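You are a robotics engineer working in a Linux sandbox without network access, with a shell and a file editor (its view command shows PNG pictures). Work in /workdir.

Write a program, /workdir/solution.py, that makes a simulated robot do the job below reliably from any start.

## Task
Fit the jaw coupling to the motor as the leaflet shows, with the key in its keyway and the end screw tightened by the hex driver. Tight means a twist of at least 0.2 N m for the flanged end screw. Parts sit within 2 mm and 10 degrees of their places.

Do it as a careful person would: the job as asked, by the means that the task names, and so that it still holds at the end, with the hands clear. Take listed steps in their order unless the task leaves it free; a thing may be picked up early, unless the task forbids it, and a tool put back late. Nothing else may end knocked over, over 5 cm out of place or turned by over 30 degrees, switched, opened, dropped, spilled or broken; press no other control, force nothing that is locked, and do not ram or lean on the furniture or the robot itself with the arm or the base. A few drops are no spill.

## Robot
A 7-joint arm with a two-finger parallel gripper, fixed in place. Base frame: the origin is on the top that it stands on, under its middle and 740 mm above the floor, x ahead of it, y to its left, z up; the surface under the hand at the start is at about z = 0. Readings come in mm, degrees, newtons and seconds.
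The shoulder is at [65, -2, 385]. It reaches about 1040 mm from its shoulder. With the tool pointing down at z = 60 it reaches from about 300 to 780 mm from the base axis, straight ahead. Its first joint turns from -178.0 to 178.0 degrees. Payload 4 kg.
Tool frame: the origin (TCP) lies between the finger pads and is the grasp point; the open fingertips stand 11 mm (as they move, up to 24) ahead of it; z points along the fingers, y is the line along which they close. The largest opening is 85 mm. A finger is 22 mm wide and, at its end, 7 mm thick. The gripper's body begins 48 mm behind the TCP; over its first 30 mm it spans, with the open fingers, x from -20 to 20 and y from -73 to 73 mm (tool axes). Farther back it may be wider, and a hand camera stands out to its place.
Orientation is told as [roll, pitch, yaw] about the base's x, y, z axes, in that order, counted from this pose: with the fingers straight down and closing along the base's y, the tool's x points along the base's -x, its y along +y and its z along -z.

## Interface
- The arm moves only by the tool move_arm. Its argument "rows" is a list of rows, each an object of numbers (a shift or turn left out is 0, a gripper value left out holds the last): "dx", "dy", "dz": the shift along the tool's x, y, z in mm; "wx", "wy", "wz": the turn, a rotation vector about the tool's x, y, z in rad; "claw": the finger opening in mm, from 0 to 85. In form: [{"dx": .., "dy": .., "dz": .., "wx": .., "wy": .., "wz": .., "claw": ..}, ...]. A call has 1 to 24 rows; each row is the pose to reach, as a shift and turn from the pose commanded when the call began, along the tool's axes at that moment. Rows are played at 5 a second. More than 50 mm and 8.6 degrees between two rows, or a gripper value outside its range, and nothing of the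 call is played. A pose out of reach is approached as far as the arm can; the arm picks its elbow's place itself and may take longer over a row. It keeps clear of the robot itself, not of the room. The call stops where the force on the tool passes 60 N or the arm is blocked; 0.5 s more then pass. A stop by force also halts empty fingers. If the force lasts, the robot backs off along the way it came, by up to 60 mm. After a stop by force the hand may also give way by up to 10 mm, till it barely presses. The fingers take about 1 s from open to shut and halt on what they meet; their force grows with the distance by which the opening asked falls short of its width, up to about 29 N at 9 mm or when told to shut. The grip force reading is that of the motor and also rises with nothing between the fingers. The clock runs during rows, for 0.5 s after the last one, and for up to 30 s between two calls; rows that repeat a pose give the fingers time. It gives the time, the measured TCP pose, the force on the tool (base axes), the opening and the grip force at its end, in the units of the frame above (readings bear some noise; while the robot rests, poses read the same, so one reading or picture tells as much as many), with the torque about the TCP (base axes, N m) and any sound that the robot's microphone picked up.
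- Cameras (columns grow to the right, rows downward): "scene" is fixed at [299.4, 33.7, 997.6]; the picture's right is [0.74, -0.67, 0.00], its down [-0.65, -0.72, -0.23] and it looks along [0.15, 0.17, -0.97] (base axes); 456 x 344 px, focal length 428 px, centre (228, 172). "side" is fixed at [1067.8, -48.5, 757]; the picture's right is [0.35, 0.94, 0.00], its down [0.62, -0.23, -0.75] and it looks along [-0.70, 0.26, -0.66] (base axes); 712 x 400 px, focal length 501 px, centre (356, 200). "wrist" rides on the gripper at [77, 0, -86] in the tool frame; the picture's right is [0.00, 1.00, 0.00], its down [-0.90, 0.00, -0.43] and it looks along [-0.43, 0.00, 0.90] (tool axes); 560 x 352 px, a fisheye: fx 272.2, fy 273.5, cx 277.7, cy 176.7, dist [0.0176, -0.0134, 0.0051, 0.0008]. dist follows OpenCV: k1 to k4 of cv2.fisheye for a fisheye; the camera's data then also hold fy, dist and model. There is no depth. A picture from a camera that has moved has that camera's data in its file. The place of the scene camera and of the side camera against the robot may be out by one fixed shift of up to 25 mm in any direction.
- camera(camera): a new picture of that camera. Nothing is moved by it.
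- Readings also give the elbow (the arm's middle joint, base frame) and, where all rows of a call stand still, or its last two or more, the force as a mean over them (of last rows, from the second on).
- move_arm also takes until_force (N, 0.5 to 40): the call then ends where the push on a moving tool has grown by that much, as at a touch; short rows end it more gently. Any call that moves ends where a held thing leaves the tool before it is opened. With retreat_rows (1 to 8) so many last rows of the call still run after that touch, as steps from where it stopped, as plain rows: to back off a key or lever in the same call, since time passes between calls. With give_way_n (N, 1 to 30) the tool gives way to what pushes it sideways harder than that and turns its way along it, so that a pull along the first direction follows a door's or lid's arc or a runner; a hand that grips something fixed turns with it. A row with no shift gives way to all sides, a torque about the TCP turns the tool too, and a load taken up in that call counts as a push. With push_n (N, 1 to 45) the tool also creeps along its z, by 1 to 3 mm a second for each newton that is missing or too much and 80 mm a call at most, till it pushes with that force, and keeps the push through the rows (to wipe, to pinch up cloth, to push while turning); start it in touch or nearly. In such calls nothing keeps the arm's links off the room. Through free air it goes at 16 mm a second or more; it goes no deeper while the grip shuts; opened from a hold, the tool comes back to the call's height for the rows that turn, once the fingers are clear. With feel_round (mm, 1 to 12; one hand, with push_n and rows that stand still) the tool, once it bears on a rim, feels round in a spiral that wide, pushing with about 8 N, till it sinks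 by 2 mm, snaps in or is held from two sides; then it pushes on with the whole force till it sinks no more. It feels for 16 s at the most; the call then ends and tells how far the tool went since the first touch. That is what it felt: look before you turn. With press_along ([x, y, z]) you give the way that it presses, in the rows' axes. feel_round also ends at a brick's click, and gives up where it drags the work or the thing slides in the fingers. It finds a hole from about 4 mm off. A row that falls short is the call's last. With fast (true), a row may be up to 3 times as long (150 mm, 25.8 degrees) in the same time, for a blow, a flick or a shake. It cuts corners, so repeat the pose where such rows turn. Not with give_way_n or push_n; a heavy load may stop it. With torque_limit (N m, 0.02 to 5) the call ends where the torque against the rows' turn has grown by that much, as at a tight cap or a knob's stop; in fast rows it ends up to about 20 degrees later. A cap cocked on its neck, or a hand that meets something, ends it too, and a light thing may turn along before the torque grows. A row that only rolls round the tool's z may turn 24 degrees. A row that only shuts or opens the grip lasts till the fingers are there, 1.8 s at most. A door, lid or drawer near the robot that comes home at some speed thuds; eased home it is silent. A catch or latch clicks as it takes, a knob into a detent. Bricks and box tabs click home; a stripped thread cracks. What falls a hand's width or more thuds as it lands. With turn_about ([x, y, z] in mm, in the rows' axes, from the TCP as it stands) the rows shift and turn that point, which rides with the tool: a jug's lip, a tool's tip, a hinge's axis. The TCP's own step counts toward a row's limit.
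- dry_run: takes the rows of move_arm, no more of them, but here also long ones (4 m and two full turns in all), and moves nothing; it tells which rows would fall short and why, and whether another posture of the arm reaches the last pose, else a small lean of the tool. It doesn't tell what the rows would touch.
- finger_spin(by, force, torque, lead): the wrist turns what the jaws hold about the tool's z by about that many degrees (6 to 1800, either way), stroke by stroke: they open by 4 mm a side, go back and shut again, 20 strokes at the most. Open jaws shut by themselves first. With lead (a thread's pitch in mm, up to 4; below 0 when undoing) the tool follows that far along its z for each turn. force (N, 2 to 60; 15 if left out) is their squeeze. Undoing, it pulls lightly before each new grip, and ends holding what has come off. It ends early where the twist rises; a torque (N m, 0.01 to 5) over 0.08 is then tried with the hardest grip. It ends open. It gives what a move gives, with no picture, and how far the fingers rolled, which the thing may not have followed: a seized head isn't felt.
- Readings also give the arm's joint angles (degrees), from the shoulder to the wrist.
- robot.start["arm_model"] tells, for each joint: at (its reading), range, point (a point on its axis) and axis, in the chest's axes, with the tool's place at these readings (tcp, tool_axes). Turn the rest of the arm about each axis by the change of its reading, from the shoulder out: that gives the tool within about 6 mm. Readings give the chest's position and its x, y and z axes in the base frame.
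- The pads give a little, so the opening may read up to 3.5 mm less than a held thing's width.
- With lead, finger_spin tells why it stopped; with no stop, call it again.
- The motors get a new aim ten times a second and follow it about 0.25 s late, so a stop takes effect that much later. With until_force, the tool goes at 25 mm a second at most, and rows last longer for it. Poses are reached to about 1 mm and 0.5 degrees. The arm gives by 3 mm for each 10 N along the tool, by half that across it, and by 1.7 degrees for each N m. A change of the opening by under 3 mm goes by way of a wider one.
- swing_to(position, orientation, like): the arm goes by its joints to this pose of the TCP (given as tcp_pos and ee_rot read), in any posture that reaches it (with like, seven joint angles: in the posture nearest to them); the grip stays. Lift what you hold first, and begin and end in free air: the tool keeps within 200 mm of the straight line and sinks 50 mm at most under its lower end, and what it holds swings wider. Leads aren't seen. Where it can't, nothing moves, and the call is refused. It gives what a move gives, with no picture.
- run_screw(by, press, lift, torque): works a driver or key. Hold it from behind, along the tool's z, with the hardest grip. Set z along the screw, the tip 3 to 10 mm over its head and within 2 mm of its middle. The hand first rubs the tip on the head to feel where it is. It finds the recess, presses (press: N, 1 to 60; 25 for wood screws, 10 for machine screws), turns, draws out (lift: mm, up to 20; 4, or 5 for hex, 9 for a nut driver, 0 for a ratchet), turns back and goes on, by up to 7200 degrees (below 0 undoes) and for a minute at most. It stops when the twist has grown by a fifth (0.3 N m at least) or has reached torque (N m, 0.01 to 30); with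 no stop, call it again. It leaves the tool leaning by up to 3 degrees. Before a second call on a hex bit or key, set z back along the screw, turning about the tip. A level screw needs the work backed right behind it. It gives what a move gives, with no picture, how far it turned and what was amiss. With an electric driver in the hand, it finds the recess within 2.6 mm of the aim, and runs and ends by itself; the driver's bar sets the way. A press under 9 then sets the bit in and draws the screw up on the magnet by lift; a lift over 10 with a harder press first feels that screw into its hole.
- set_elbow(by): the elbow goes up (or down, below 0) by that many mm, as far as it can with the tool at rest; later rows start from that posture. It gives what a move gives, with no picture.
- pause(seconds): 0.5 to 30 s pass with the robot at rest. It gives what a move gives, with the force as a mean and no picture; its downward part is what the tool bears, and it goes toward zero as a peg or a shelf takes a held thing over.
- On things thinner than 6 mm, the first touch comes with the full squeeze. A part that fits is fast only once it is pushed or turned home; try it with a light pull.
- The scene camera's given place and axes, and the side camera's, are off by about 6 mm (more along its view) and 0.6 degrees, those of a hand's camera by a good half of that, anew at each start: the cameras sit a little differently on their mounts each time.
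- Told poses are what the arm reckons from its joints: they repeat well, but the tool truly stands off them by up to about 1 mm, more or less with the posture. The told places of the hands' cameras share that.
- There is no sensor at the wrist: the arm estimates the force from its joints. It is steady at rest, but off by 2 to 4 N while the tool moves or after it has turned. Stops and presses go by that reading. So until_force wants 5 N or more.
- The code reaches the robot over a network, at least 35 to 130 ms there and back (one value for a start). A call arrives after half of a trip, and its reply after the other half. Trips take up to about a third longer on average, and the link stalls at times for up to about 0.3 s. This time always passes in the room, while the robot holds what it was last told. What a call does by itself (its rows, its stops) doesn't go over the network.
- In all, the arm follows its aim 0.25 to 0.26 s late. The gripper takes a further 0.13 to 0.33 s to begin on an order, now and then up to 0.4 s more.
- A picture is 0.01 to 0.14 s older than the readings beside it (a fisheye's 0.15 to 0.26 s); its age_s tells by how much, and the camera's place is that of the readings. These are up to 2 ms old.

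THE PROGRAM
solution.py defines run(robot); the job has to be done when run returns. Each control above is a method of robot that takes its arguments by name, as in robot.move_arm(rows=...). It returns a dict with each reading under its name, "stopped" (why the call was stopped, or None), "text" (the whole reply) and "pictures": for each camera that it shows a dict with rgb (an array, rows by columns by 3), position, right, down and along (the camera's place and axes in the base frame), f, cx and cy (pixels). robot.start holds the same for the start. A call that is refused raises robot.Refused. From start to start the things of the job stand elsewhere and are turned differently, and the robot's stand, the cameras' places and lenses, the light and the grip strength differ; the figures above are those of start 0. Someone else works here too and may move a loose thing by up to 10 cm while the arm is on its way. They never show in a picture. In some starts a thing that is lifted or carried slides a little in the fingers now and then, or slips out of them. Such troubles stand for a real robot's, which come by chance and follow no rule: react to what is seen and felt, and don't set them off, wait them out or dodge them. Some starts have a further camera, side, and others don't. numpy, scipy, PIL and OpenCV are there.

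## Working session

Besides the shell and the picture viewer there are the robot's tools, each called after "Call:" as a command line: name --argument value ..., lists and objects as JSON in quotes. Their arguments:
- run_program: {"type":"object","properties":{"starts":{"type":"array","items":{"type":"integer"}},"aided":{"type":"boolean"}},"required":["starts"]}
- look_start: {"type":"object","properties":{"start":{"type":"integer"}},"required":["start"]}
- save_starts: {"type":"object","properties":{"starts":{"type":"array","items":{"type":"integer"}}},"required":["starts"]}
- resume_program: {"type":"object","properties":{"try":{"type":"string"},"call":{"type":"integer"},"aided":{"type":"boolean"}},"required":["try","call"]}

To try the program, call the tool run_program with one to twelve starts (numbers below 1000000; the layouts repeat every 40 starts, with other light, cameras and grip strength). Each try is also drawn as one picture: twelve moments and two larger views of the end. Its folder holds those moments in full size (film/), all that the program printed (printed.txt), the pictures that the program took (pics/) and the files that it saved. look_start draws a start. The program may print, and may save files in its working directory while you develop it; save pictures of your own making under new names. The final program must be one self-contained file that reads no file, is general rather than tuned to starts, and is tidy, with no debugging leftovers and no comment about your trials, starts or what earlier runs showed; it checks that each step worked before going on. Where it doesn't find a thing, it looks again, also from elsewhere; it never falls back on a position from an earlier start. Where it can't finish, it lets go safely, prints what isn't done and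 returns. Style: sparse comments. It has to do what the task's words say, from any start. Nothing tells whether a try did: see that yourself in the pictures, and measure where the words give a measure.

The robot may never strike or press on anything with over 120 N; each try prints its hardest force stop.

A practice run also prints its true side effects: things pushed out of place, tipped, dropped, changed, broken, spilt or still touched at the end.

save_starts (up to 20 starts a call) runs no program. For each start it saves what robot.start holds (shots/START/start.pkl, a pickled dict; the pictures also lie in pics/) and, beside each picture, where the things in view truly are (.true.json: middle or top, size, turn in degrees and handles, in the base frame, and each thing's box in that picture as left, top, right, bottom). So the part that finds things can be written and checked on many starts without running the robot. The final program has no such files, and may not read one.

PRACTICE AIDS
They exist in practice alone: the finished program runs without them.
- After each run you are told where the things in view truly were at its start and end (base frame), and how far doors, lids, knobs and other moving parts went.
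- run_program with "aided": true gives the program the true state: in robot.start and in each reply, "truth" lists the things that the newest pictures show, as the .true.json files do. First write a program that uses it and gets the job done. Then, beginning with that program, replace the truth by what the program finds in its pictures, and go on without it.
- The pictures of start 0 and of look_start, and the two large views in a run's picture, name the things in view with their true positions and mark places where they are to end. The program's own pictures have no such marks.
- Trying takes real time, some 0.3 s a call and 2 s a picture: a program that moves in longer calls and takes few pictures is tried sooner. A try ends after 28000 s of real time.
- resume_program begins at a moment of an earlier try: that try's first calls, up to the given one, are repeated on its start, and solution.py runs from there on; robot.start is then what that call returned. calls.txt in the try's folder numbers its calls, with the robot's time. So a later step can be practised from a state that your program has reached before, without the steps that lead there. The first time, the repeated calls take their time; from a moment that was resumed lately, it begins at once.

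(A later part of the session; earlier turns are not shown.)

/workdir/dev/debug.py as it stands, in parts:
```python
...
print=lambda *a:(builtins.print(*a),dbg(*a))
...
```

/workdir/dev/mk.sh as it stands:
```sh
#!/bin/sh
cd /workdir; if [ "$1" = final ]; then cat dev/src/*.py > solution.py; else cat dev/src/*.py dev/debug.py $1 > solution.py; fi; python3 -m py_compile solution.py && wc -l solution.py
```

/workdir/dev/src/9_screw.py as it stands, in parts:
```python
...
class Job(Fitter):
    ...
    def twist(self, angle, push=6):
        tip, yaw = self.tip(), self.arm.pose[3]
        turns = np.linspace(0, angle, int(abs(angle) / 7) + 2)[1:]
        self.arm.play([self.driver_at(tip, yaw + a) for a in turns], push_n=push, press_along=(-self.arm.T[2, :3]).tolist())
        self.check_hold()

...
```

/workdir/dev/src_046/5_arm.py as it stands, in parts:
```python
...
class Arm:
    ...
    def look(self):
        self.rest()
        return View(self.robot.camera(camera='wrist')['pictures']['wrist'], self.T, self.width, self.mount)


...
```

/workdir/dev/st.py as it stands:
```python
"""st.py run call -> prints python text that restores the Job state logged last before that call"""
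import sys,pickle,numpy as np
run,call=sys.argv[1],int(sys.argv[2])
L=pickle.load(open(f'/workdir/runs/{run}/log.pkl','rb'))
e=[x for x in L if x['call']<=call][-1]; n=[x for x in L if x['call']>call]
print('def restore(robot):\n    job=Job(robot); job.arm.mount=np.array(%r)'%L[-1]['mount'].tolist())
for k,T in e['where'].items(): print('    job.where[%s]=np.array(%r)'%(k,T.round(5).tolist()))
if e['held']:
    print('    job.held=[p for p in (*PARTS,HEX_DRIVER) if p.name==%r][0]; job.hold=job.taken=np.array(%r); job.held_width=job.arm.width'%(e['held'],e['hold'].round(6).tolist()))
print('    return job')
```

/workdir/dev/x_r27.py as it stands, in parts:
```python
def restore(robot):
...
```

```bash
cd /workdir/dev; python3 st.py 046_start823 495 > x_t.py; cat >> x_t.py <<'EOF'

def _run(robot):
    job=restore(robot); job.held_width=23.2; tot=0; out=[]
    def rep():
        job.arm.look(); t=STATE['truth'].get('flanged end screw',{})
        out.append('%d:%s/%.2f/%.1f'%(tot,t.get('yaw'),job.arm.twist,job.arm.width))
    rep()
    for a in [4,4,3,3,3,3,3,3,3,3,4,4,4,4]+[-4]*17:
        job.twist(a,4); tot+=a; rep()
    print(' '.join(out))
EOF
./mk.sh /workdir/dev/x_t.py
```

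```text
2044 solution.py
```

Call:
resume_program --try "046_start823" --call 495 --aided true

```text
start 823: the program ran to its end; ended at 788 s after 95 calls; force stops 0; side effects: wc driver is still touched; picture: runs/047_start823/film.png
truly, at the start (base frame, mm): motor hub middle [838.0, 147.0, 20.0], turned -115.0 degrees; shaft key middle [349.0, 179.0, 12.0], turned 150.0 degrees; coupling spider middle [643.0, 102.0, 8.0], turned -158.0 degrees; pump hub middle [477.0, -12.0, 20.0], turned -109.0 degrees; flanged end screw middle [301.0, 338.0, 11.0], turned -119.0 degrees; hex driver middle [271.0, 61.0, 71.0], turned -165.0 degrees; parts block middle [324.0, 76.0, 17.0], turned -165.0 degrees
truly, at the end (base frame, mm): motor hub middle [500.0, 140.0, 139.0], turned -180.0 degrees; shaft key middle [500.0, 149.0, 131.0], turned 90.0 degrees; coupling spider middle [643.0, 102.0, 8.0], turned -158.0 degrees; pump hub middle [477.0, -12.0, 20.0], turned -109.0 degrees; flanged end screw middle [500.0, 140.0, 141.0], turned 159.0 degrees; hex driver middle [500.0, 140.0, 216.0], turned -3.0 degrees; parts block middle [324.0, 76.0, 17.0], turned -164.0 degrees; leaflet middle [561.0, -208.0, 133.0], turned 179.0 degrees
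0:157.0/-1.14/24.0 4:157.0/-0.72/24.0 8:157.0/-0.69/24.0 11:157.0/-0.67/24.0 14:157.0/-0.75/24.0 17:157.0/-0.69/24.0 20:157.0/-0.74/24.0 23:157.0/-0.45/24.0 26:157.0/-0.40/23.6 29:157.0/-0.59/23.6 32:157.0/-0.59/23.2 36:157.0/-0.43/23.2 40:157.0/-0.32/23.2 44:159.0/-0.34/23.6 48:164.0/-0.27/23.6 44:164.0/-0.74/23.6 40:164.0/-0.70/23.6 36:164.0/-0.69/23.6 32:164.0/-0.62/23.6 28:164.0/-0.71/23.6 24:163.0/-0.94/23.6 20:163.0/-1.11/23.2 16:163.0/-1.26/23.2 12:160.0/-1.32/23.6 8:159.0/-1.20/23.6 4:159.0/-1.22/24.0 0:159.0/-1.04/24.0 -4:159.0/-1.03/24.0 -8:159.0/-0.89/23.6 -12:159.0/-0.89/23.2 -16:159.0/-1.00/23.2 -20:159.0/-1.08/23.6
```

```bash
cd /workdir/dev; ls; wc -l src/*; cat src/9_screw.py
```

```text
F.py
L.py
P.py
a.py
ba0.py
cal.pkl
chk.py
col.py
collect.py
corr0.npy
d.sh
debug.py
e.sh
e1.py
e10.py
e11.py
e12.py
e13.py
e2.py
e3.py
e4.py
e5.py
e6.py
e7.py
e8.py
e9.py
ed.py
explib.py
f1.py
fit0.py
geo.py
kin.py
lay.py
mk.sh
mont.py
o1.py
o2.py
ov.py
src
src_022
src_026
src_030
src_038
src_040
src_045
src_046
st.py
summ.py
t1.py
t10.py
t11.py
t12.py
t13.py
t14.py
t15.py
t16.py
t17.py
t18.py
t19.py
t2.py
t20.py
t21.py
t22.py
t23.py
t24.py
t25.py
t26.py
t27.py
t28.py
t29.py
t3.py
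t30.py
t31.py
t32.py
t33.py
t34.py
t35.py
t36.py
t37.py
t4.py
t5.py
t6.py
t7.py
t8.py
t9.py
turn.py
x_drop.py
x_j.py
x_r27.py
x_t.py
   88 src/0_head.py
  129 src/1_shape.py
  119 src/2_things.py
  194 src/3_view.py
  303 src/4_find.py
  158 src/5_arm.py
  194 src/6_bench.py
  340 src/7_hands.py
  115 src/8_job.py
  288 src/9_screw.py
 1928 total


# ---------------------------------------------------------------- the hex driver

HEAD, SOCKET, HEAD_HOME, PIVOT = 22.5, 3.7, 152.5, 21
MOTOR_TOP, STAND_TOP, TUBE_TOP = 116.1, 12.0, 34.0


class Job(Fitter):
    entered = None  # where, and at which yaw, the tip last went into the socket

    def tip(self):
        return (self.arm.T @ self.hold)[:3, 3]

    def head(self):
        return apply(self.where[SCREW], HEAD * Z)

    def driver_at(self, tip, yaw, hold=None):
        """The hand pose at that yaw that holds the driver upright with its tip there."""
        hold = self.hold if hold is None else hold
        return pose_for(upright(*tip, yaw - hand_pose(inv(hold))[3]), hold)

    def driver_tilt(self, hold=None):
        return self.driver_at((0, 0, 0), 0, hold)[4]

    def pivot(self):
        """The point of the driver that lies between the fingertips, about which it turns in them."""
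        return pinch_of(self.hold, PIVOT)

    def slide(self):
        """How far the handle has slid out of the fingers."""
        return self.pivot()[2] - HEX_DRIVER.grip[0]

    def twist(self, angle, push=6):
        tip, yaw = self.tip(), self.arm.pose[3]
        turns = np.linspace(0, angle, int(abs(angle) / 7) + 2)[1:]
        self.arm.play([self.driver_at(tip, yaw + a) for a in turns], push_n=push, press_along=(-self.arm.T[2, :3]).tolist())
        self.check_hold()

    def fit_lean(self, view, T):
        """Sets the hold from the picture, for a driver whose tip is known to be where T has it."""
        axes = upright(*T[:3, 3], self.arm.pose[3])
        poses = np.array([axes @ turn(Y, a) @ inv(axes) @ T for a in sorted(np.arange(-14, 14.1, 0.25), key=abs)])
        off_pads = np.array([abs(apply(hold, pinch_of(hold, PIVOT))[0]) for hold in inv(view.hand) @ poses])
        T = poses[(agreement(DRIVER, [view], poses, self.others()) - 0.02 * (off_pads - 6).clip(0)).argmax()]
        lean = fit(DRIVER, [view], lambda x, v: T @ turn([*x, 0], 1), [0.7, 0.7], (5, 3, 2, 1.5), self.others())
        self.hold = self.taken = inv(view.hand) @ T @ turn([*lean, 0], 1)

    def sight_tip(self):
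        """Finds the end of the shank in a new picture, its height being known unless it has slid far; gives the picture."""
        view = self.arm.look()
        self.check_hold()
        T = view.hand @ self.hold
        axes = upright(*apply(T, self.pivot()), self.arm.pose[3])

        def leaning(T, leans):
            poses = np.array([axes @ turn([*lean, 0], 1) @ inv(axes) @ T for lean in leans])
            ends = agreement(DRIVER_TIP, [view], poses) - agreement(DRIVER_TIP, [view], poses @ shift(z=-12))
            return poses, ends - 0.015 * norm(leans * [3, 1], axis=1)

        def likelihood(slide):
            poses, ends = leaning(T @ shift(z=-slide), leans[leans[:, 0] == 0])
            return (ends + 3 * agreement(DRIVER, [view], poses)).max() - 0.006 * slide

        leans = np.array(sorted(product(np.arange(-1.5, 1.6, 0.25), np.arange(-10, 10.1, 0.25)), key=norm))
        slide = max(range(35), key=likelihood)
        poses, ends = leaning(T @ shift(z=-slide * (slide > 14)), leans)
        T = poses[ends.argmax()]
        self.fit_lean(view, slid(T, *fit(DRIVER_TIP, [view], lambda x, v: slid(T, *x), [1, 1])))
        return view

    def touch(self, point, yaw, above):
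        """Feels down from above the point; gives the height at which the tip meets something."""
        self.move(self.driver_at(point + above * Z, yaw), 0.5)
        heights = []
        for step in (2, 0.6, 0.6, 0.6):
            if not self.feel(self.driver_at(point - 15 * Z, yaw), 6, step):
                raise Trouble('the tip of the driver finds nothing to touch')
            heights.append(self.tip()[2])
            self.rise(2.5)
            if len(heights) > 1 and abs(heights[-1] - heights[-2]) < 1:
                break
        return heights[-1]

    def gauge(self, point, yaw, clear):
        """Sets the tip down on a level spot of known height, then sights it that far above; gives the picture."""
        self.travel(self.driver_at(point + (clear + 35) * Z, yaw))
        self.sight_tip()
        self.hold = self.hold @ shift(z=point[2] - self.touch(point, yaw, 45))
        self.move(self.driver_at(point + clear * Z, yaw))
        return self.sight_tip()

    def draw_out(self):
        """Lifts the tip out of the socket, easing it to and fro if it binds."""
        goal = self.tip()[2] + SOCKET + 5
        for angle in (7, -14, 14, -7, 0):
            bound = self.feel(raised(self.arm.pose, goal - self.tip()[2]), 8, step=3)
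            if self.tip()[2] > goal - 3:
                return
            if bound:
                self.twist(angle, 1)
        raise Trouble('the driver sticks in the socket')

    def enter(self, head, yaw):
        """Sets the tip down over the socket and turns till it drops in; False if it does not."""
        def inside():
            return self.tip()[2] < head[2] - SOCKET + 1.3

        self.move(self.driver_at(head + 2.5 * Z, yaw), 0.25)
        self.feel(self.driver_at(head - 6.5 * Z, yaw), 6, step=0.9)
        if not inside():
            any(self.twist(-22, 5) or inside() for _ in range(3))
            self.twist(10, 4)
        if inside():
            self.entered = (head + self.tip()) / 2, yaw
            return True
        self.draw_out()
        return False

    def engage(self, yaw):
        """Finds the tip and the socket anew, by sight and by touch, and sets the one into the other."""
        axis, side = self.where[MOTOR][:3, 3], radial(yaw + 90)
        head = self.motor_in(self.gauge(axis + 38 * side + MOTOR_TOP * Z, yaw, 52))[:3, 3]
        self.move(self.driver_at(head + 168 * Z, yaw))
        head[2] = self.touch(np.r_[head[:2], self.head()[2]] + 3.7 * side, yaw, 7)
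        self.where[SCREW][2, 3] = head[2] - HEAD
        if not any(self.enter(head + np.r_[rotated(aside, yaw), 0], yaw) for aside in NUDGES[1:]):
            raise Trouble('the driver does not find the socket')

    def regrip(self, tilt):
        """Slides the fingers down the lightly held handle and leans the hand about it, while the socket keeps the tip in place."""
        driver, slide = self.arm.T @ self.hold, self.slide()
        self.arm.claw(self.held_width - 4)
        if slide > 8:
            self.arm.play(line(self.arm.pose, self.arm.pose - np.r_[(slide + 4) * driver[:3, 2], 0, 0], 3))
            self.arm.play([raised(self.arm.pose, 0.3 * max(self.arm.force[2] - 3, 0))])
            self.hold = inv(self.arm.T) @ driver
        start, in_hand = self.arm.pose, np.array([0, 0, PIVOT])
        fixed = apply(self.arm.T, in_hand)
        tilts = np.linspace(start[4], tilt, int(abs(tilt - start[4]) / 3) + 2)[1:]
        self.arm.play([np.r_[fixed - apply(hand_frame([0, 0, 0, start[3], t]), in_hand), start[3], t] for t in tilts])
        self.arm.claw(0)
        self.fit_lean(self.arm.look(), driver)
        self.move(self.driver_at(self.tip(), self.arm.pose[3]), 0.7)

    def good_yaw(self, tilt):
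        """The yaw over the screw with the most room to turn either way, for a hand that leans by that much."""
        hold = inv(hand_frame([0, 0, HEX_DRIVER.grip[0], 0, tilt]) @ shift(z=-PIVOT))
        yaws = heading(self.head() - SHOULDER) + 180 + np.arange(-160, 161, 10)
        poses = [self.driver_at(self.head(), yaw, hold) for yaw in yaws]
        ok = np.array([reachable(raised(p, -40)) and reachable(raised(p, 40)) and self.gap(p, 32) > 20 for p in poses])
        return yaws[(np.convolve(ok, np.hanning(17), 'same') * ok).argmax()] + 20

    def stroke(self):
        """Turns the screw as far as the wrist goes. True once it is so tight that the facets of the handle push the pads apart."""
        rises = 0
        while rises < 2 and to_polar(self.arm.pose)[3] > -105:
            width = self.arm.width
            self.twist(-10 if rises else -40)
            rises += self.arm.width > width + 0.25
        self.where[SCREW][2, 3] = min(self.head()[2], self.tip()[2] + SOCKET) - HEAD
        self.twist(14, 3)
        return rises == 2

    def turn_back(self):
        """Draws the driver out and sets it in again, a whole number of flats further back."""
        head = self.tip() + SOCKET * Z
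        self.draw_out()
        start, back = self.arm.pose[3], 60 * ((148 - to_polar(self.arm.pose)[3]) // 60)
        if abs(wrap(start + back - self.entered[1])) < 70:
            head[:2] = self.entered[0][:2]
        self.arm.play([self.driver_at(head + 5 * Z, start + a) for a in np.linspace(0, back, int(back / 7.5) + 2)[1:]])
        self.check_hold()
        if not self.enter(head, start + back):
            self.engage(start + back)

    def take_driver(self):
        if self.held and not (-20 < self.driver_tilt() < 55 and self.pivot()[2] > 70):
            self.lay_down()
        if not self.held:
            tilts = 0, -10, 10, 16, 22, 28, 34, 40, -46, -52
            self.fetch(HEX_DRIVER, lambda hold: 0.0 if -11 < self.driver_tilt(hold) < 46 else None, tilts)
            self.rise(50)

    def tighten(self):
        self.take_driver()
        self.engage(self.good_yaw(self.driver_tilt()))
        for _ in range(20):
            if abs(self.driver_tilt()) > 4 or self.slide() > 8:
                self.regrip(0)
            if self.stroke():
                self.draw_out()
                if self.head()[2] > HEAD_HOME + 2:
                    raise Trouble('the end screw stops short of its seat')
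                return
            self.turn_back()
        raise Trouble('the end screw does not get tight')

    def yaw_at_stand(self, tilt):
        """The best yaw for setting the driver into its stand with a hand that leans by that much, or None."""
        pinch = apply(self.where[STAND], (HEX_DRIVER.grip[0] + 4) * Z)
        poses = sorted((np.r_[apply(hand_frame([*pinch, yaw, tilt]), -PIVOT * Z), yaw, tilt] for yaw in range(0, 360, 5)), key=awkward)
        return next((p[3] for p in poses if reachable(p) and reachable(raised(p, 50)) and self.gap(p, 40) > 10), None)

    def put_back(self):
        self.take_driver()
        if STAND not in self.where:
            raise Trouble('the stand is not to be seen')
        if self.yaw_at_stand(self.driver_tilt()) is None:
            tilts = [t for t in range(0, 45, 4) if all(self.yaw_at_stand(t + d) is not None for d in (-3, 0, 3))]
            if not tilts:
                raise Trouble('the stand is out of reach')
            self.engage(self.good_yaw(tilts[0]))
            self.regrip(tilts[0])
            self.draw_out()
        yaw, stand = self.yaw_at_stand(self.driver_tilt()), self.where[STAND]
        if yaw is None:
            raise Trouble('the driver sits askew in the fingers')
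        beside = stand[:3, 3] + STAND_TOP * Z + radial(yaw + 90) * (-17 if radial(yaw + 90) @ stand[:3, 0] > 0 else 17)
        self.travel(self.driver_at(beside + 65 * Z, yaw))
        if self.stand_moved([self.arm.look()]):
            raise Trouble('the stand has been moved')
        view = self.gauge(beside, yaw, 30)
        stand = slid(stand, *fit(STAND, [view], lambda x, v: slid(stand, *x), [1.5, 1.5, 0.5], others=self.in_front(view, STAND)))
        if not any(self.sink(apply(stand, TUBE_TOP * Z) + np.r_[1.3 * rotated(aside, yaw), 0], yaw) for aside in NUDGES[1:]):
            raise Trouble('the driver does not go back into its stand')
        self.let_go(12)
        self.where[DRIVER] = stand @ shift(z=4)
        self.rise(65)
        if not self.follow(HEX_DRIVER, [self.arm.look()]):
            self.lose(HEX_DRIVER, stand)
            raise Trouble('the driver has not stayed in its stand')

    def sink(self, mouth, yaw):
        """Lowers the tip into the stand's tube; False if it does not go down to the bottom."""
        self.move(self.driver_at(np.r_[mouth[:2], max(self.tip()[2], TUBE_TOP + 3)], yaw), 0.5)
        self.move(self.driver_at(mouth + 3 * Z, yaw), 0.3)
        for _ in range(3):
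            self.feel(self.driver_at(mouth - 33 * Z, yaw), 7, step=2)
            if self.tip()[2] < 9:
                return True
            if self.tip()[2] > TUBE_TOP - 4:
                break
        self.rise(TUBE_TOP + 5 - self.tip()[2])
        return False

    def insist(self, step):
        """Does the step, again if it goes wrong; gives the trouble that remains, or None."""
        troubles = []
        while len(troubles) < 14 and sum(not isinstance(trouble, Slip) for trouble in troubles) < 6:
            try:
                if troubles and not self.held:
                    self.rise(30)
                return step()
            except Exception as trouble:
                troubles.append(trouble)
                print(f'Trouble: {trouble}.')
        return troubles[-1]

    def stand_clear(self):
        """Puts down what the hand holds and takes the hand up out of the way."""
        if self.held is HEX_DRIVER:
            self.insist(self.put_back)
        if self.held:
            self.lay_down()
        self.rise(FREE_AIR)


def run(robot):
    job = Job(robot)
    steps = [('find the motor and the parts', job.survey),
             ('fit the motor hub', partial(job.mount, MOTOR_HUB)),
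             ('put the key in its keyway', partial(job.mount, SHAFT_KEY)),
             ('put in the end screw', partial(job.mount, END_SCREW)),
             ('tighten the end screw', job.tighten),
             ('put the driver back in its stand', job.put_back),
             ('fit the spider', partial(job.mount, COUPLING_SPIDER)),
             ('fit the pump hub', partial(job.mount, PUMP_HUB))]
    left = []
    for i, (name, step) in enumerate(steps):
        if job.insist(step) is None:
            continue
        left.append(name)
        if step != job.put_back or job.held and job.insist(job.lay_down):
            left += [name for name, _ in steps[i + 1:]]
            break
    job.insist(job.stand_clear)
    print(f'Not done: {"; ".join(left)}.' if left else 'The coupling is fitted and the end screw is tight.')
```

```bash
cd /workdir/dev; cat src/0_head.py src/5_arm.py; cat t37.py; cat debug.py
```

```text
"""Fits a jaw coupling to a motor: hub, key, end screw, spider, pump hub. Units: mm, degrees, N."""
from dataclasses import dataclass
from functools import lru_cache, partial
from itertools import islice, product
from typing import Callable

import cv2
import numpy as np
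from scipy.ndimage import median_filter, uniform_filter
from scipy.optimize import least_squares
from scipy.spatial import ConvexHull
from scipy.spatial.distance import cdist
from scipy.spatial.transform import Rotation

X, Y, Z = np.eye(3)
inv = np.linalg.inv
norm = np.linalg.norm


class Trouble(Exception):
    """A step did not work."""


class Slip(Trouble):
    """What the hand held has left it."""


# ---------------------------------------------------------------- geometry

def wrap(angle, period=360):
    return (angle + period / 2) % period - period / 2


def heading(v):
    return np.degrees(np.arctan2(v[1], v[0]))


def radial(angle):
    a = np.radians(angle)
    return np.stack([np.cos(a), np.sin(a), 0 * a], -1)


def shift(x=0.0, y=0.0, z=0.0):
    T = np.eye(4)
    T[:3, 3] = x, y, z
    return T


def turn(axis, angle):
    T = np.eye(4)
    T[:3, :3] = cv2.Rodrigues(np.asarray(axis, float) * np.radians(angle))[0]
    return T


def upright(x, y, z=0.0, yaw=0.0):
    return shift(x, y, z) @ turn(Z, yaw)


def nudge(x):
    return shift(*x[:3]) @ turn(x[3:6], 1)


def apply(T, points):
    return np.asarray(points, float) @ T[:3, :3].T + T[:3, 3]


def angle_between(a, b):
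    return np.degrees(np.arccos(np.clip(a @ b / (norm(a) * norm(b)), -1, 1)))


def turned(A, B):
    return np.degrees(Rotation.from_matrix(A[:3, :3].T @ B[:3, :3]).magnitude())


def hand_frame(pose):
    """pose is x, y, z, yaw, tilt. The fingers close level; a positive tilt lowers the camera's side."""
    return upright(*pose[:4]) @ turn(Y, 180 - pose[4])


def hand_pose(T):
    yaw = heading(T[:3, 1]) - 90
    return np.r_[T[:3, 3], yaw, np.degrees(np.arctan2(T[:3, 2] @ radial(yaw), -T[2, 2]))]


def fingertip(width):
    """How far the fingertips stand ahead of the TCP."""
    return np.sqrt(57.15 ** 2 - (width / 2 - 5) ** 2) - 32.1


# ---------------------------------------------------------------- the arm

SHOULDER = np.array([60.0, 0.0, 385.0])
UPPER_ARM, FOREARM, HAND_LENGTH = 420.8, 314.3, 309.5
CAMERA = np.array([77.0, 0.0, -86.0])


def posture(pose):
    """Elbow, wrist and the joint angles 1, 2, 4, 5, 6, 7 with the elbow up; None out of reach."""
    T = hand_frame(pose)
    wrist = T[:3, 3] - HAND_LENGTH * T[:3, 2]
    span = wrist - SHOULDER
    reach = norm(span)
    if not 255 < reach < 722:
        return None
    j1 = heading(span)
    out, across = radial(j1), radial(j1 + 90)
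    rise = np.degrees(np.arccos((UPPER_ARM ** 2 + reach ** 2 - FOREARM ** 2) / (2 * UPPER_ARM * reach)))
    j2 = angle_between(span, Z) - rise
    elbow = SHOULDER + UPPER_ARM * (out * np.sin(np.radians(j2)) + Z * np.cos(np.radians(j2)))
    fore = (wrist - elbow) / FOREARM
    hinge = np.cross(fore, T[:3, 2]) + 1e-3 * across
    side = np.sign(hinge @ across) or 1
    hinge *= side / norm(hinge)
    j5 = np.degrees(np.arctan2(np.cross(across, hinge) @ fore, across @ hinge))
    j7 = np.degrees(np.arctan2(np.cross(hinge, T[:3, 1]) @ T[:3, 2], -hinge @ T[:3, 1]))
    joints = j1, j2, angle_between(elbow - SHOULDER, fore), j5, side * angle_between(fore, T[:3, 2]), j7
    return elbow, wrist, np.array(joints)


def reachable(pose):
    found = posture(pose)
    return found is not None and 268 < norm(found[1] - SHOULDER) < 706 and (abs(found[2]) < [105, 110, 145, 140, 112, 158]).all()


def in_reach(pose):
    """The pose, moved level toward or away from the shoulder as far as the arm's length and the bend of its wrist ask."""
    span = pose[:3] - HAND_LENGTH * hand_frame(pose)[:3, 2] - SHOULDER
    for longest in range(712, 560, -6):
        level = np.sqrt(max(np.clip(norm(span), 266, longest) ** 2 - span[2] ** 2, 1))
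        moved = pose + np.r_[span[:2] * (level / norm(span[:2]) - 1), 0, 0, 0]
        if (found := posture(moved)) is None or found[2][4] < 115:
            break
    return moved


def raised(pose, by):
    return pose + [0, 0, by, 0, 0]


def to_polar(pose):
    """Radius and bearing from the shoulder, height, yaw against the bearing, tilt."""
    bearing = heading(pose[:2] - SHOULDER[:2])
    return np.array([norm(pose[:2] - SHOULDER[:2]), bearing, pose[2], wrap(pose[3] - bearing - 180), pose[4]])


def from_polar(p):
    return np.r_[(SHOULDER + p[0] * radial(p[1]))[:2], p[2], p[1] + p[3] + 180, p[4]]


def arc(a, b):
    """Poses from a to b round the shoulder. The wrist never passes its end stop, and turns far only with the hand nearly upright."""
    stops, poses = [to_polar(a), to_polar(b)], []
    if abs(stops[1][3] - stops[0][3]) > 30:
        stops[1:1] = [np.r_[p[:4], np.clip(p[4], -15, 15)] for p in stops]
    for p, q in zip(stops, stops[1:]):
        d = q - p
        length = norm([d[0], np.radians(d[1]) * max(p[0], q[0]), d[2]])
        n = int(np.ceil(max(length / 44, np.hypot(d[1] + d[3], d[4]) / 7.8)))
        poses += [from_polar(p + d * i / n) for i in range(1, n + 1)]
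    return poses or [b]


def line(a, b, step=44, angle=7.8):
    d = np.asarray(b, float) - a
    d[3] = wrap(d[3])
    n = int(max(norm(d[:3]) / step, norm(d[3:]) / angle)) + 1
    return [a + d * i / n for i in range(1, n + 1)]


def as_rows(start, poses):
    rows, last = [], np.zeros(3)
    for pose in poses:
        T = inv(start) @ hand_frame(pose)
        short = Rotation.from_matrix(T[:3, :3]).as_rotvec()
        last = min(short, short * (1 - 2 * np.pi / max(norm(short), 1)), key=lambda w: norm(w - last))
        rows.append(dict(zip(('dx', 'dy', 'dz', 'wx', 'wy', 'wz'), np.r_[T[:3, 3], last].tolist())))
    return rows


class Arm:
    def __init__(self, robot):
        self.robot = robot
        self.mount = np.zeros(6)
        self.note(robot.start)

    def note(self, reply):
        self.T = shift(*reply['tcp_pos'])
        self.T[:3, :3] = Rotation.from_euler('xyz', reply['ee_rot'], degrees=True).as_matrix() @ np.diag([-1, 1, -1])
        self.pose = hand_pose(self.T)
        self.width, self.joints = reply['width'], np.array(reply['joint angles'])
        self.force, self.stopped = np.array(reply['ft_force']), reply.get('stopped')

    def play(self, poses, claw=None, **options):
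        """Runs through the poses; False if the arm was stopped or fell short."""
        poses = [p for a, b in zip([self.pose, *poses], poses) for p in line(a, b, 48, 8.3)]
        for i in range(0, len(poses), 24):
            rows, end = as_rows(self.T, poses[i:i + 24]), hand_frame(poses[i:i + 24][-1])
            if claw is not None:
                rows = [dict(row, claw=float(claw)) for row in rows]
            self.note(self.robot.move_arm(rows=rows, **options))
            if self.stopped or norm(self.T[:3, 3] - end[:3, 3]) > 15 or turned(self.T, end) > 4:
                return False
        return True

    def can_follow(self, poses):
        reply = self.robot.dry_run(rows=as_rows(self.T, poses[::-(len(poses) // 24 + 1)][::-1]))
        return 'row' not in str(reply.get('would fall short'))

    def swing(self, pose):
        j1, j2, j4, j5, j6, j7 = posture(pose)[2].tolist()
        angles = Rotation.from_matrix(hand_frame(pose)[:3, :3] @ np.diag([-1, 1, -1])).as_euler('xyz', degrees=True)
        try:
            self.note(self.robot.swing_to(position=pose[:3].tolist(), orientation=angles.tolist(), like=[j1, j2, 0, j4, j5, j6, j7]))
        except self.robot.Refused:
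            return False
        return True

    def unwind(self, bearing):
        """Goes up into free air and takes the usual posture there, at about that bearing."""
        self.play([in_reach(np.r_[self.pose[:2], 420, self.pose[3:]])])
        any(self.swing(from_polar([480, b, 400, 0, -13])) for b in (np.clip(bearing, -45, 45), 0, -30))

    def flipped(self):
        """Whether the shoulder or the wrist has gone over to its other side, from where it soon meets an end stop."""
        usual = posture(self.pose)
        if usual is None:
            return False
        shoulder, wrist = usual[2][[1, 4]]
        return (shoulder > 15 and self.joints[1] < 0) or (wrist > 20 and self.joints[5] < 0 and abs(self.pose[4]) < 20)

    def claw(self, width):
        self.note(self.robot.move_arm(rows=[{'claw': float(width)}]))

    def rest(self):
        self.note(self.robot.pause(seconds=0.5))

    def look(self):
        self.rest()
        return View(self.robot.camera(camera='wrist')['pictures']['wrist'], self.T, self.width, self.mount)


def vantage(point, distance, yaw, tilt):
    """The hand pose that shows the point at that distance in the clear part of the picture."""
    aim = CAMERA + distance * np.array([-np.sin(np.radians(13)), 0, np.cos(np.radians(13))])
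    return np.r_[point - hand_frame([0, 0, 0, yaw, tilt])[:3, :3] @ aim, yaw, tilt]

from L import *
import L as LL,re
for f in sorted(glob.glob('/workdir/runs/04[056]_*/log.pkl')):
    r=f.split('/')[3]; Lg=log(r); d=open(f.replace('log.pkl','dbg.txt')).read().split('\n')
    pb=next((int(l.split()[0]) for l in d if l.endswith('put_back')),None)
    if pb is None: continue
    ys=[]
    for e in Lg:
        t=e['truth'].get('flanged end screw')
        if t and e['call']>pb and (not ys or ys[-1]!=t['yaw']): ys.append(t['yaw'])
    tw=[l for l in d if '<twist' in l]; last=[l for l in tw if int(l.split()[0])<=pb][-8:]
    t7=[float(re.search(r't7 (\S+)',l).group(1)) for l in last]
    print(r[1:3]+r[9:],ys,'re-entered' if any(int(l.split()[0])>pb and '<enter' in l for l in d if l.strip() and l.split()[0].isdigit()) else '','drop %.2f'%(t7[-1]-min(t7[-3:-1])),end='; ')
    LL._L.clear()


# ---- development logging
import pickle,builtins,traceback,functools
np.set_printoptions(precision=2,suppress=True,linewidth=200)
print=lambda *a:(builtins.print(*a),dbg(*a))
OUT=open('dbg.txt','w'); LOG=[]; STATE={'truth':{},'calls':0,'t':0,'ctx':[]}
def dbg(*a): builtins.print('%4d %5.0f'%(STATE['calls'],STATE['t']),'  '*len(STATE['ctx']),*a,file=OUT,flush=True)
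TRUE={'motor hub':('motor hub',19.5),'key':('shaft key',12),'end screw':('flanged end screw',11.25),'spider':('coupling spider',7.5),'pump hub':('pump hub',19.5),'hex driver':('hex driver',67)}
class Spy:
    def __init__(s,r): s._r=r; s.start=r.start; s.Refused=r.Refused
    def __getattr__(s,n):
        f=getattr(s._r,n)
        def g(**k):
            r=f(**k); STATE['calls']+=1; STATE['t']=r.get('t',STATE['t'])
            if n=='camera':
                STATE['truth']={t['name']:t for t in r.get('truth') or []}; STATE['pic']=r['pictures']['wrist']
            if r.get('stopped') and 'as much as was asked' not in r['stopped']: dbg('STOP',n,r['stopped'][:150],r.get('tcp_pos'),r.get('ft_force'),r.get('width'))
            if n=='dry_run' and 'row' in str(r.get('would fall short')): dbg('DRY',r['text'][:130])
            for key in r:
                if 'sound' in key or 'heard' in key: dbg('SOUND',key,r[key])
            return r
        return g
def err(part,T):
    n,h=TRUE[part.name]; t=STATE['truth'].get(n)
    if not t or T is None: return '-'
    d=apply(T,[0,0,h])-t['centre']; d=turn(Z,-JOB.arm.pose[3])[:3,:3]@d
    return 'err%s yaw%.0f tilt %.0f/%s'%(d.round(1),wrap(heading(T[:3,0])-t['yaw'],part.period) if part.period else 0,angle_between(T[:3,2],Z),t['tilt'])
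def short(x):
    if isinstance(x,Part): return x.name
    if isinstance(x,Grasp): return 'grasp(%s w%d o%d)'%(to_polar(pose_for(JOB.where[x.part.shape],x.hold)).round() if hasattr(x,'part') else '',x.width,x.opening)
    if isinstance(x,np.ndarray): return str(x[:3,3].round(1))+' y%.0f'%heading(x[:3,0]) if x.shape==(4,4) else str(x.round(1))
    if isinstance(x,(list,tuple)): return '('+','.join(short(i) for i in x)+')'
    if isinstance(x,float): return '%.2f'%x
    if isinstance(x,View): return 'v'
    return '' if callable(x) else str(x)
def trace(cls,name,after=None,enter=False):
    if not hasattr(cls,name): return
    f=getattr(cls,name)
    def g(self,*a,**k):
        if enter: dbg(name,*map(short,a))
        STATE['ctx'].append(name+':'+next((p.name for p in a if isinstance(p,Part)),''))
        try: r=f(self,*a,**k)
        except Trouble as e:
            STATE['ctx'].pop()
            if not hasattr(e,'seen'): e.seen=1; dbg('TROUBLE in',name,e)
            raise
        except Exception as e:
            STATE['ctx'].pop()
            if not hasattr(e,'seen'): e.seen=1; dbg('CRASH',traceback.format_exc()[-500:])
            raise
        STATE['ctx'].pop()
        if after: dbg('<'+name,after(self,r,*a))
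        return r
    setattr(cls,name,g)
_note=Arm.note
def note(self,reply):
    _note(self,reply); self.twist=float(self.T[:3,2]@reply['ft_torque'])
Arm.note=note
_look=Arm.look
def look(self):
    v=_look(self)
    LOG.append(dict(joints=self.joints.copy(),ctx=list(STATE['ctx']),pic=STATE['pic'],T=self.T.copy(),w=self.width,truth=STATE['truth'],mount=self.mount.copy(),call=STATE['calls'],
        where={n:JOB.where[s].copy() for n,s in globals().items() if isinstance(s,Shape) and s in JOB.where},held=JOB.held and JOB.held.name,hold=None if JOB.hold is None else JOB.hold.copy()))
    return v
Arm.look=look
trace(Job,'survey',lambda s,r:'mount %s motor %s '%(s.arm.mount,short(s.where[MOTOR]))+' '.join('%s %s;'%(p.name,short(s.where.get(p.shape))) for p in (*PARTS,HEX_DRIVER)))
trace(Job,'mount',None,True)
for n in ('set_aside','search','put_down','tighten','put_back','regrip','run_down','insert','engage','take_again','lay_down','turn_back'): trace(Job,n,None,True)
trace(Job,'grip',lambda s,r,p,g:'%s polar %s w %.1f/%d'%(r,to_polar(s.arm.pose).round(),s.arm.width,g.opening))
trace(Job,'follow',lambda s,r,p,v:'#%d %s %s'%(len(LOG)-1,r,err(p,s.where.get(p.shape))))
trace(Job,'inspect_hold',lambda s,r,*a:'#%d hold %s pitch %.1f %s a%.2f'%(len(LOG)-1,s.hold[:3,3],np.degrees(np.arctan2(s.hold[0,2],-s.hold[2,2])),err(s.held,s.arm.T@s.hold),agreement(s.held.shape,[r],(r.hand@s.hold)[None],s.others())[0]))
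trace(Job,'motor_in',lambda s,r,v:turn(Z,-s.arm.pose[3])[:3,:3]@(r-s.where[MOTOR])[:3,3] if s.held else '')
trace(Job,'twist',lambda s,r,*a:'%s tip %s rel %.0f w %.1f t7 %.2f F %s'%(a,s.tip(),to_polar(s.arm.pose)[3],s.arm.width,s.arm.twist,s.arm.force))
trace(Job,'enter',lambda s,r,h,y:'%s head %s tip %s'%(r,h,s.tip()))
trace(Job,'offset_of',lambda s,r,p,v:short(r)+' '+str([(t['centre'],t['yaw'],t['tilt']) for k,t in STATE['truth'].items() if k==TRUE[p.name][0]]))
trace(Job,'regrip',lambda s,r,t:'tilt %.1f hold %s %s'%(s.driver_tilt(),s.hold[:3,3],err(s.held,s.arm.T@s.hold)))
trace(Job,'touch',lambda s,r,p,*a:'%.1f for %.1f'%(r,p[2]))
trace(Job,'examine',lambda s,r,p,*a:'#%d %s %s'%(len(LOG)-1,r,err(p,s.where.get(p.shape))))
trace(Job,'feel',lambda s,r,p,*a:'%s left %s foot %s F %s'%(r,(s.arm.pose-p)[:3],(s.arm.T@JOB.hold)[2,3].round(1) if JOB.held else '',s.arm.force))
_init=Job.__init__
def init(self,robot):
    global JOB; JOB=self; _init(self,robot)
Job.__init__=init
_run=run
def run(robot):
    try: _run(Spy(robot))
    except Exception as e: dbg(traceback.format_exc()); builtins.print('ENDED',repr(e))
    finally: pickle.dump(LOG,open('log.pkl','wb'))
trace(Job,'sight_tip',lambda s,r,*a:'#%d hold %s %s'%(len(LOG)-1,s.hold[:3,3],err(s.held,s.arm.T@s.hold)))
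trace(Job,'examine_motor',lambda s,r,p:'#%d %s %s true %s'%(len(LOG)-1,r,err(p,s.where.get(p.shape)),[(apply(inv(s.where[MOTOR]),t['centre']).round(),t['tilt']) for k,t in STATE['truth'].items() if k==TRUE[p.name][0]]))
trace(Job,'is_home',lambda s,r,p:r); trace(Job,'odd_grasp',lambda s,r,p,T,m:(m,r and to_polar(pose_for(T,r.hold)).round(),r and round(r.width),r and round(r.merit))); trace(Job,'newly_on_motor',lambda s,r,p,v:err(p,r)); trace(Job,'round_motor',lambda s,r:'#%d %s'%(len(LOG)-1,[int(bool(v)) for v in r]))
trace(Arm,'unwind',None,True)
```

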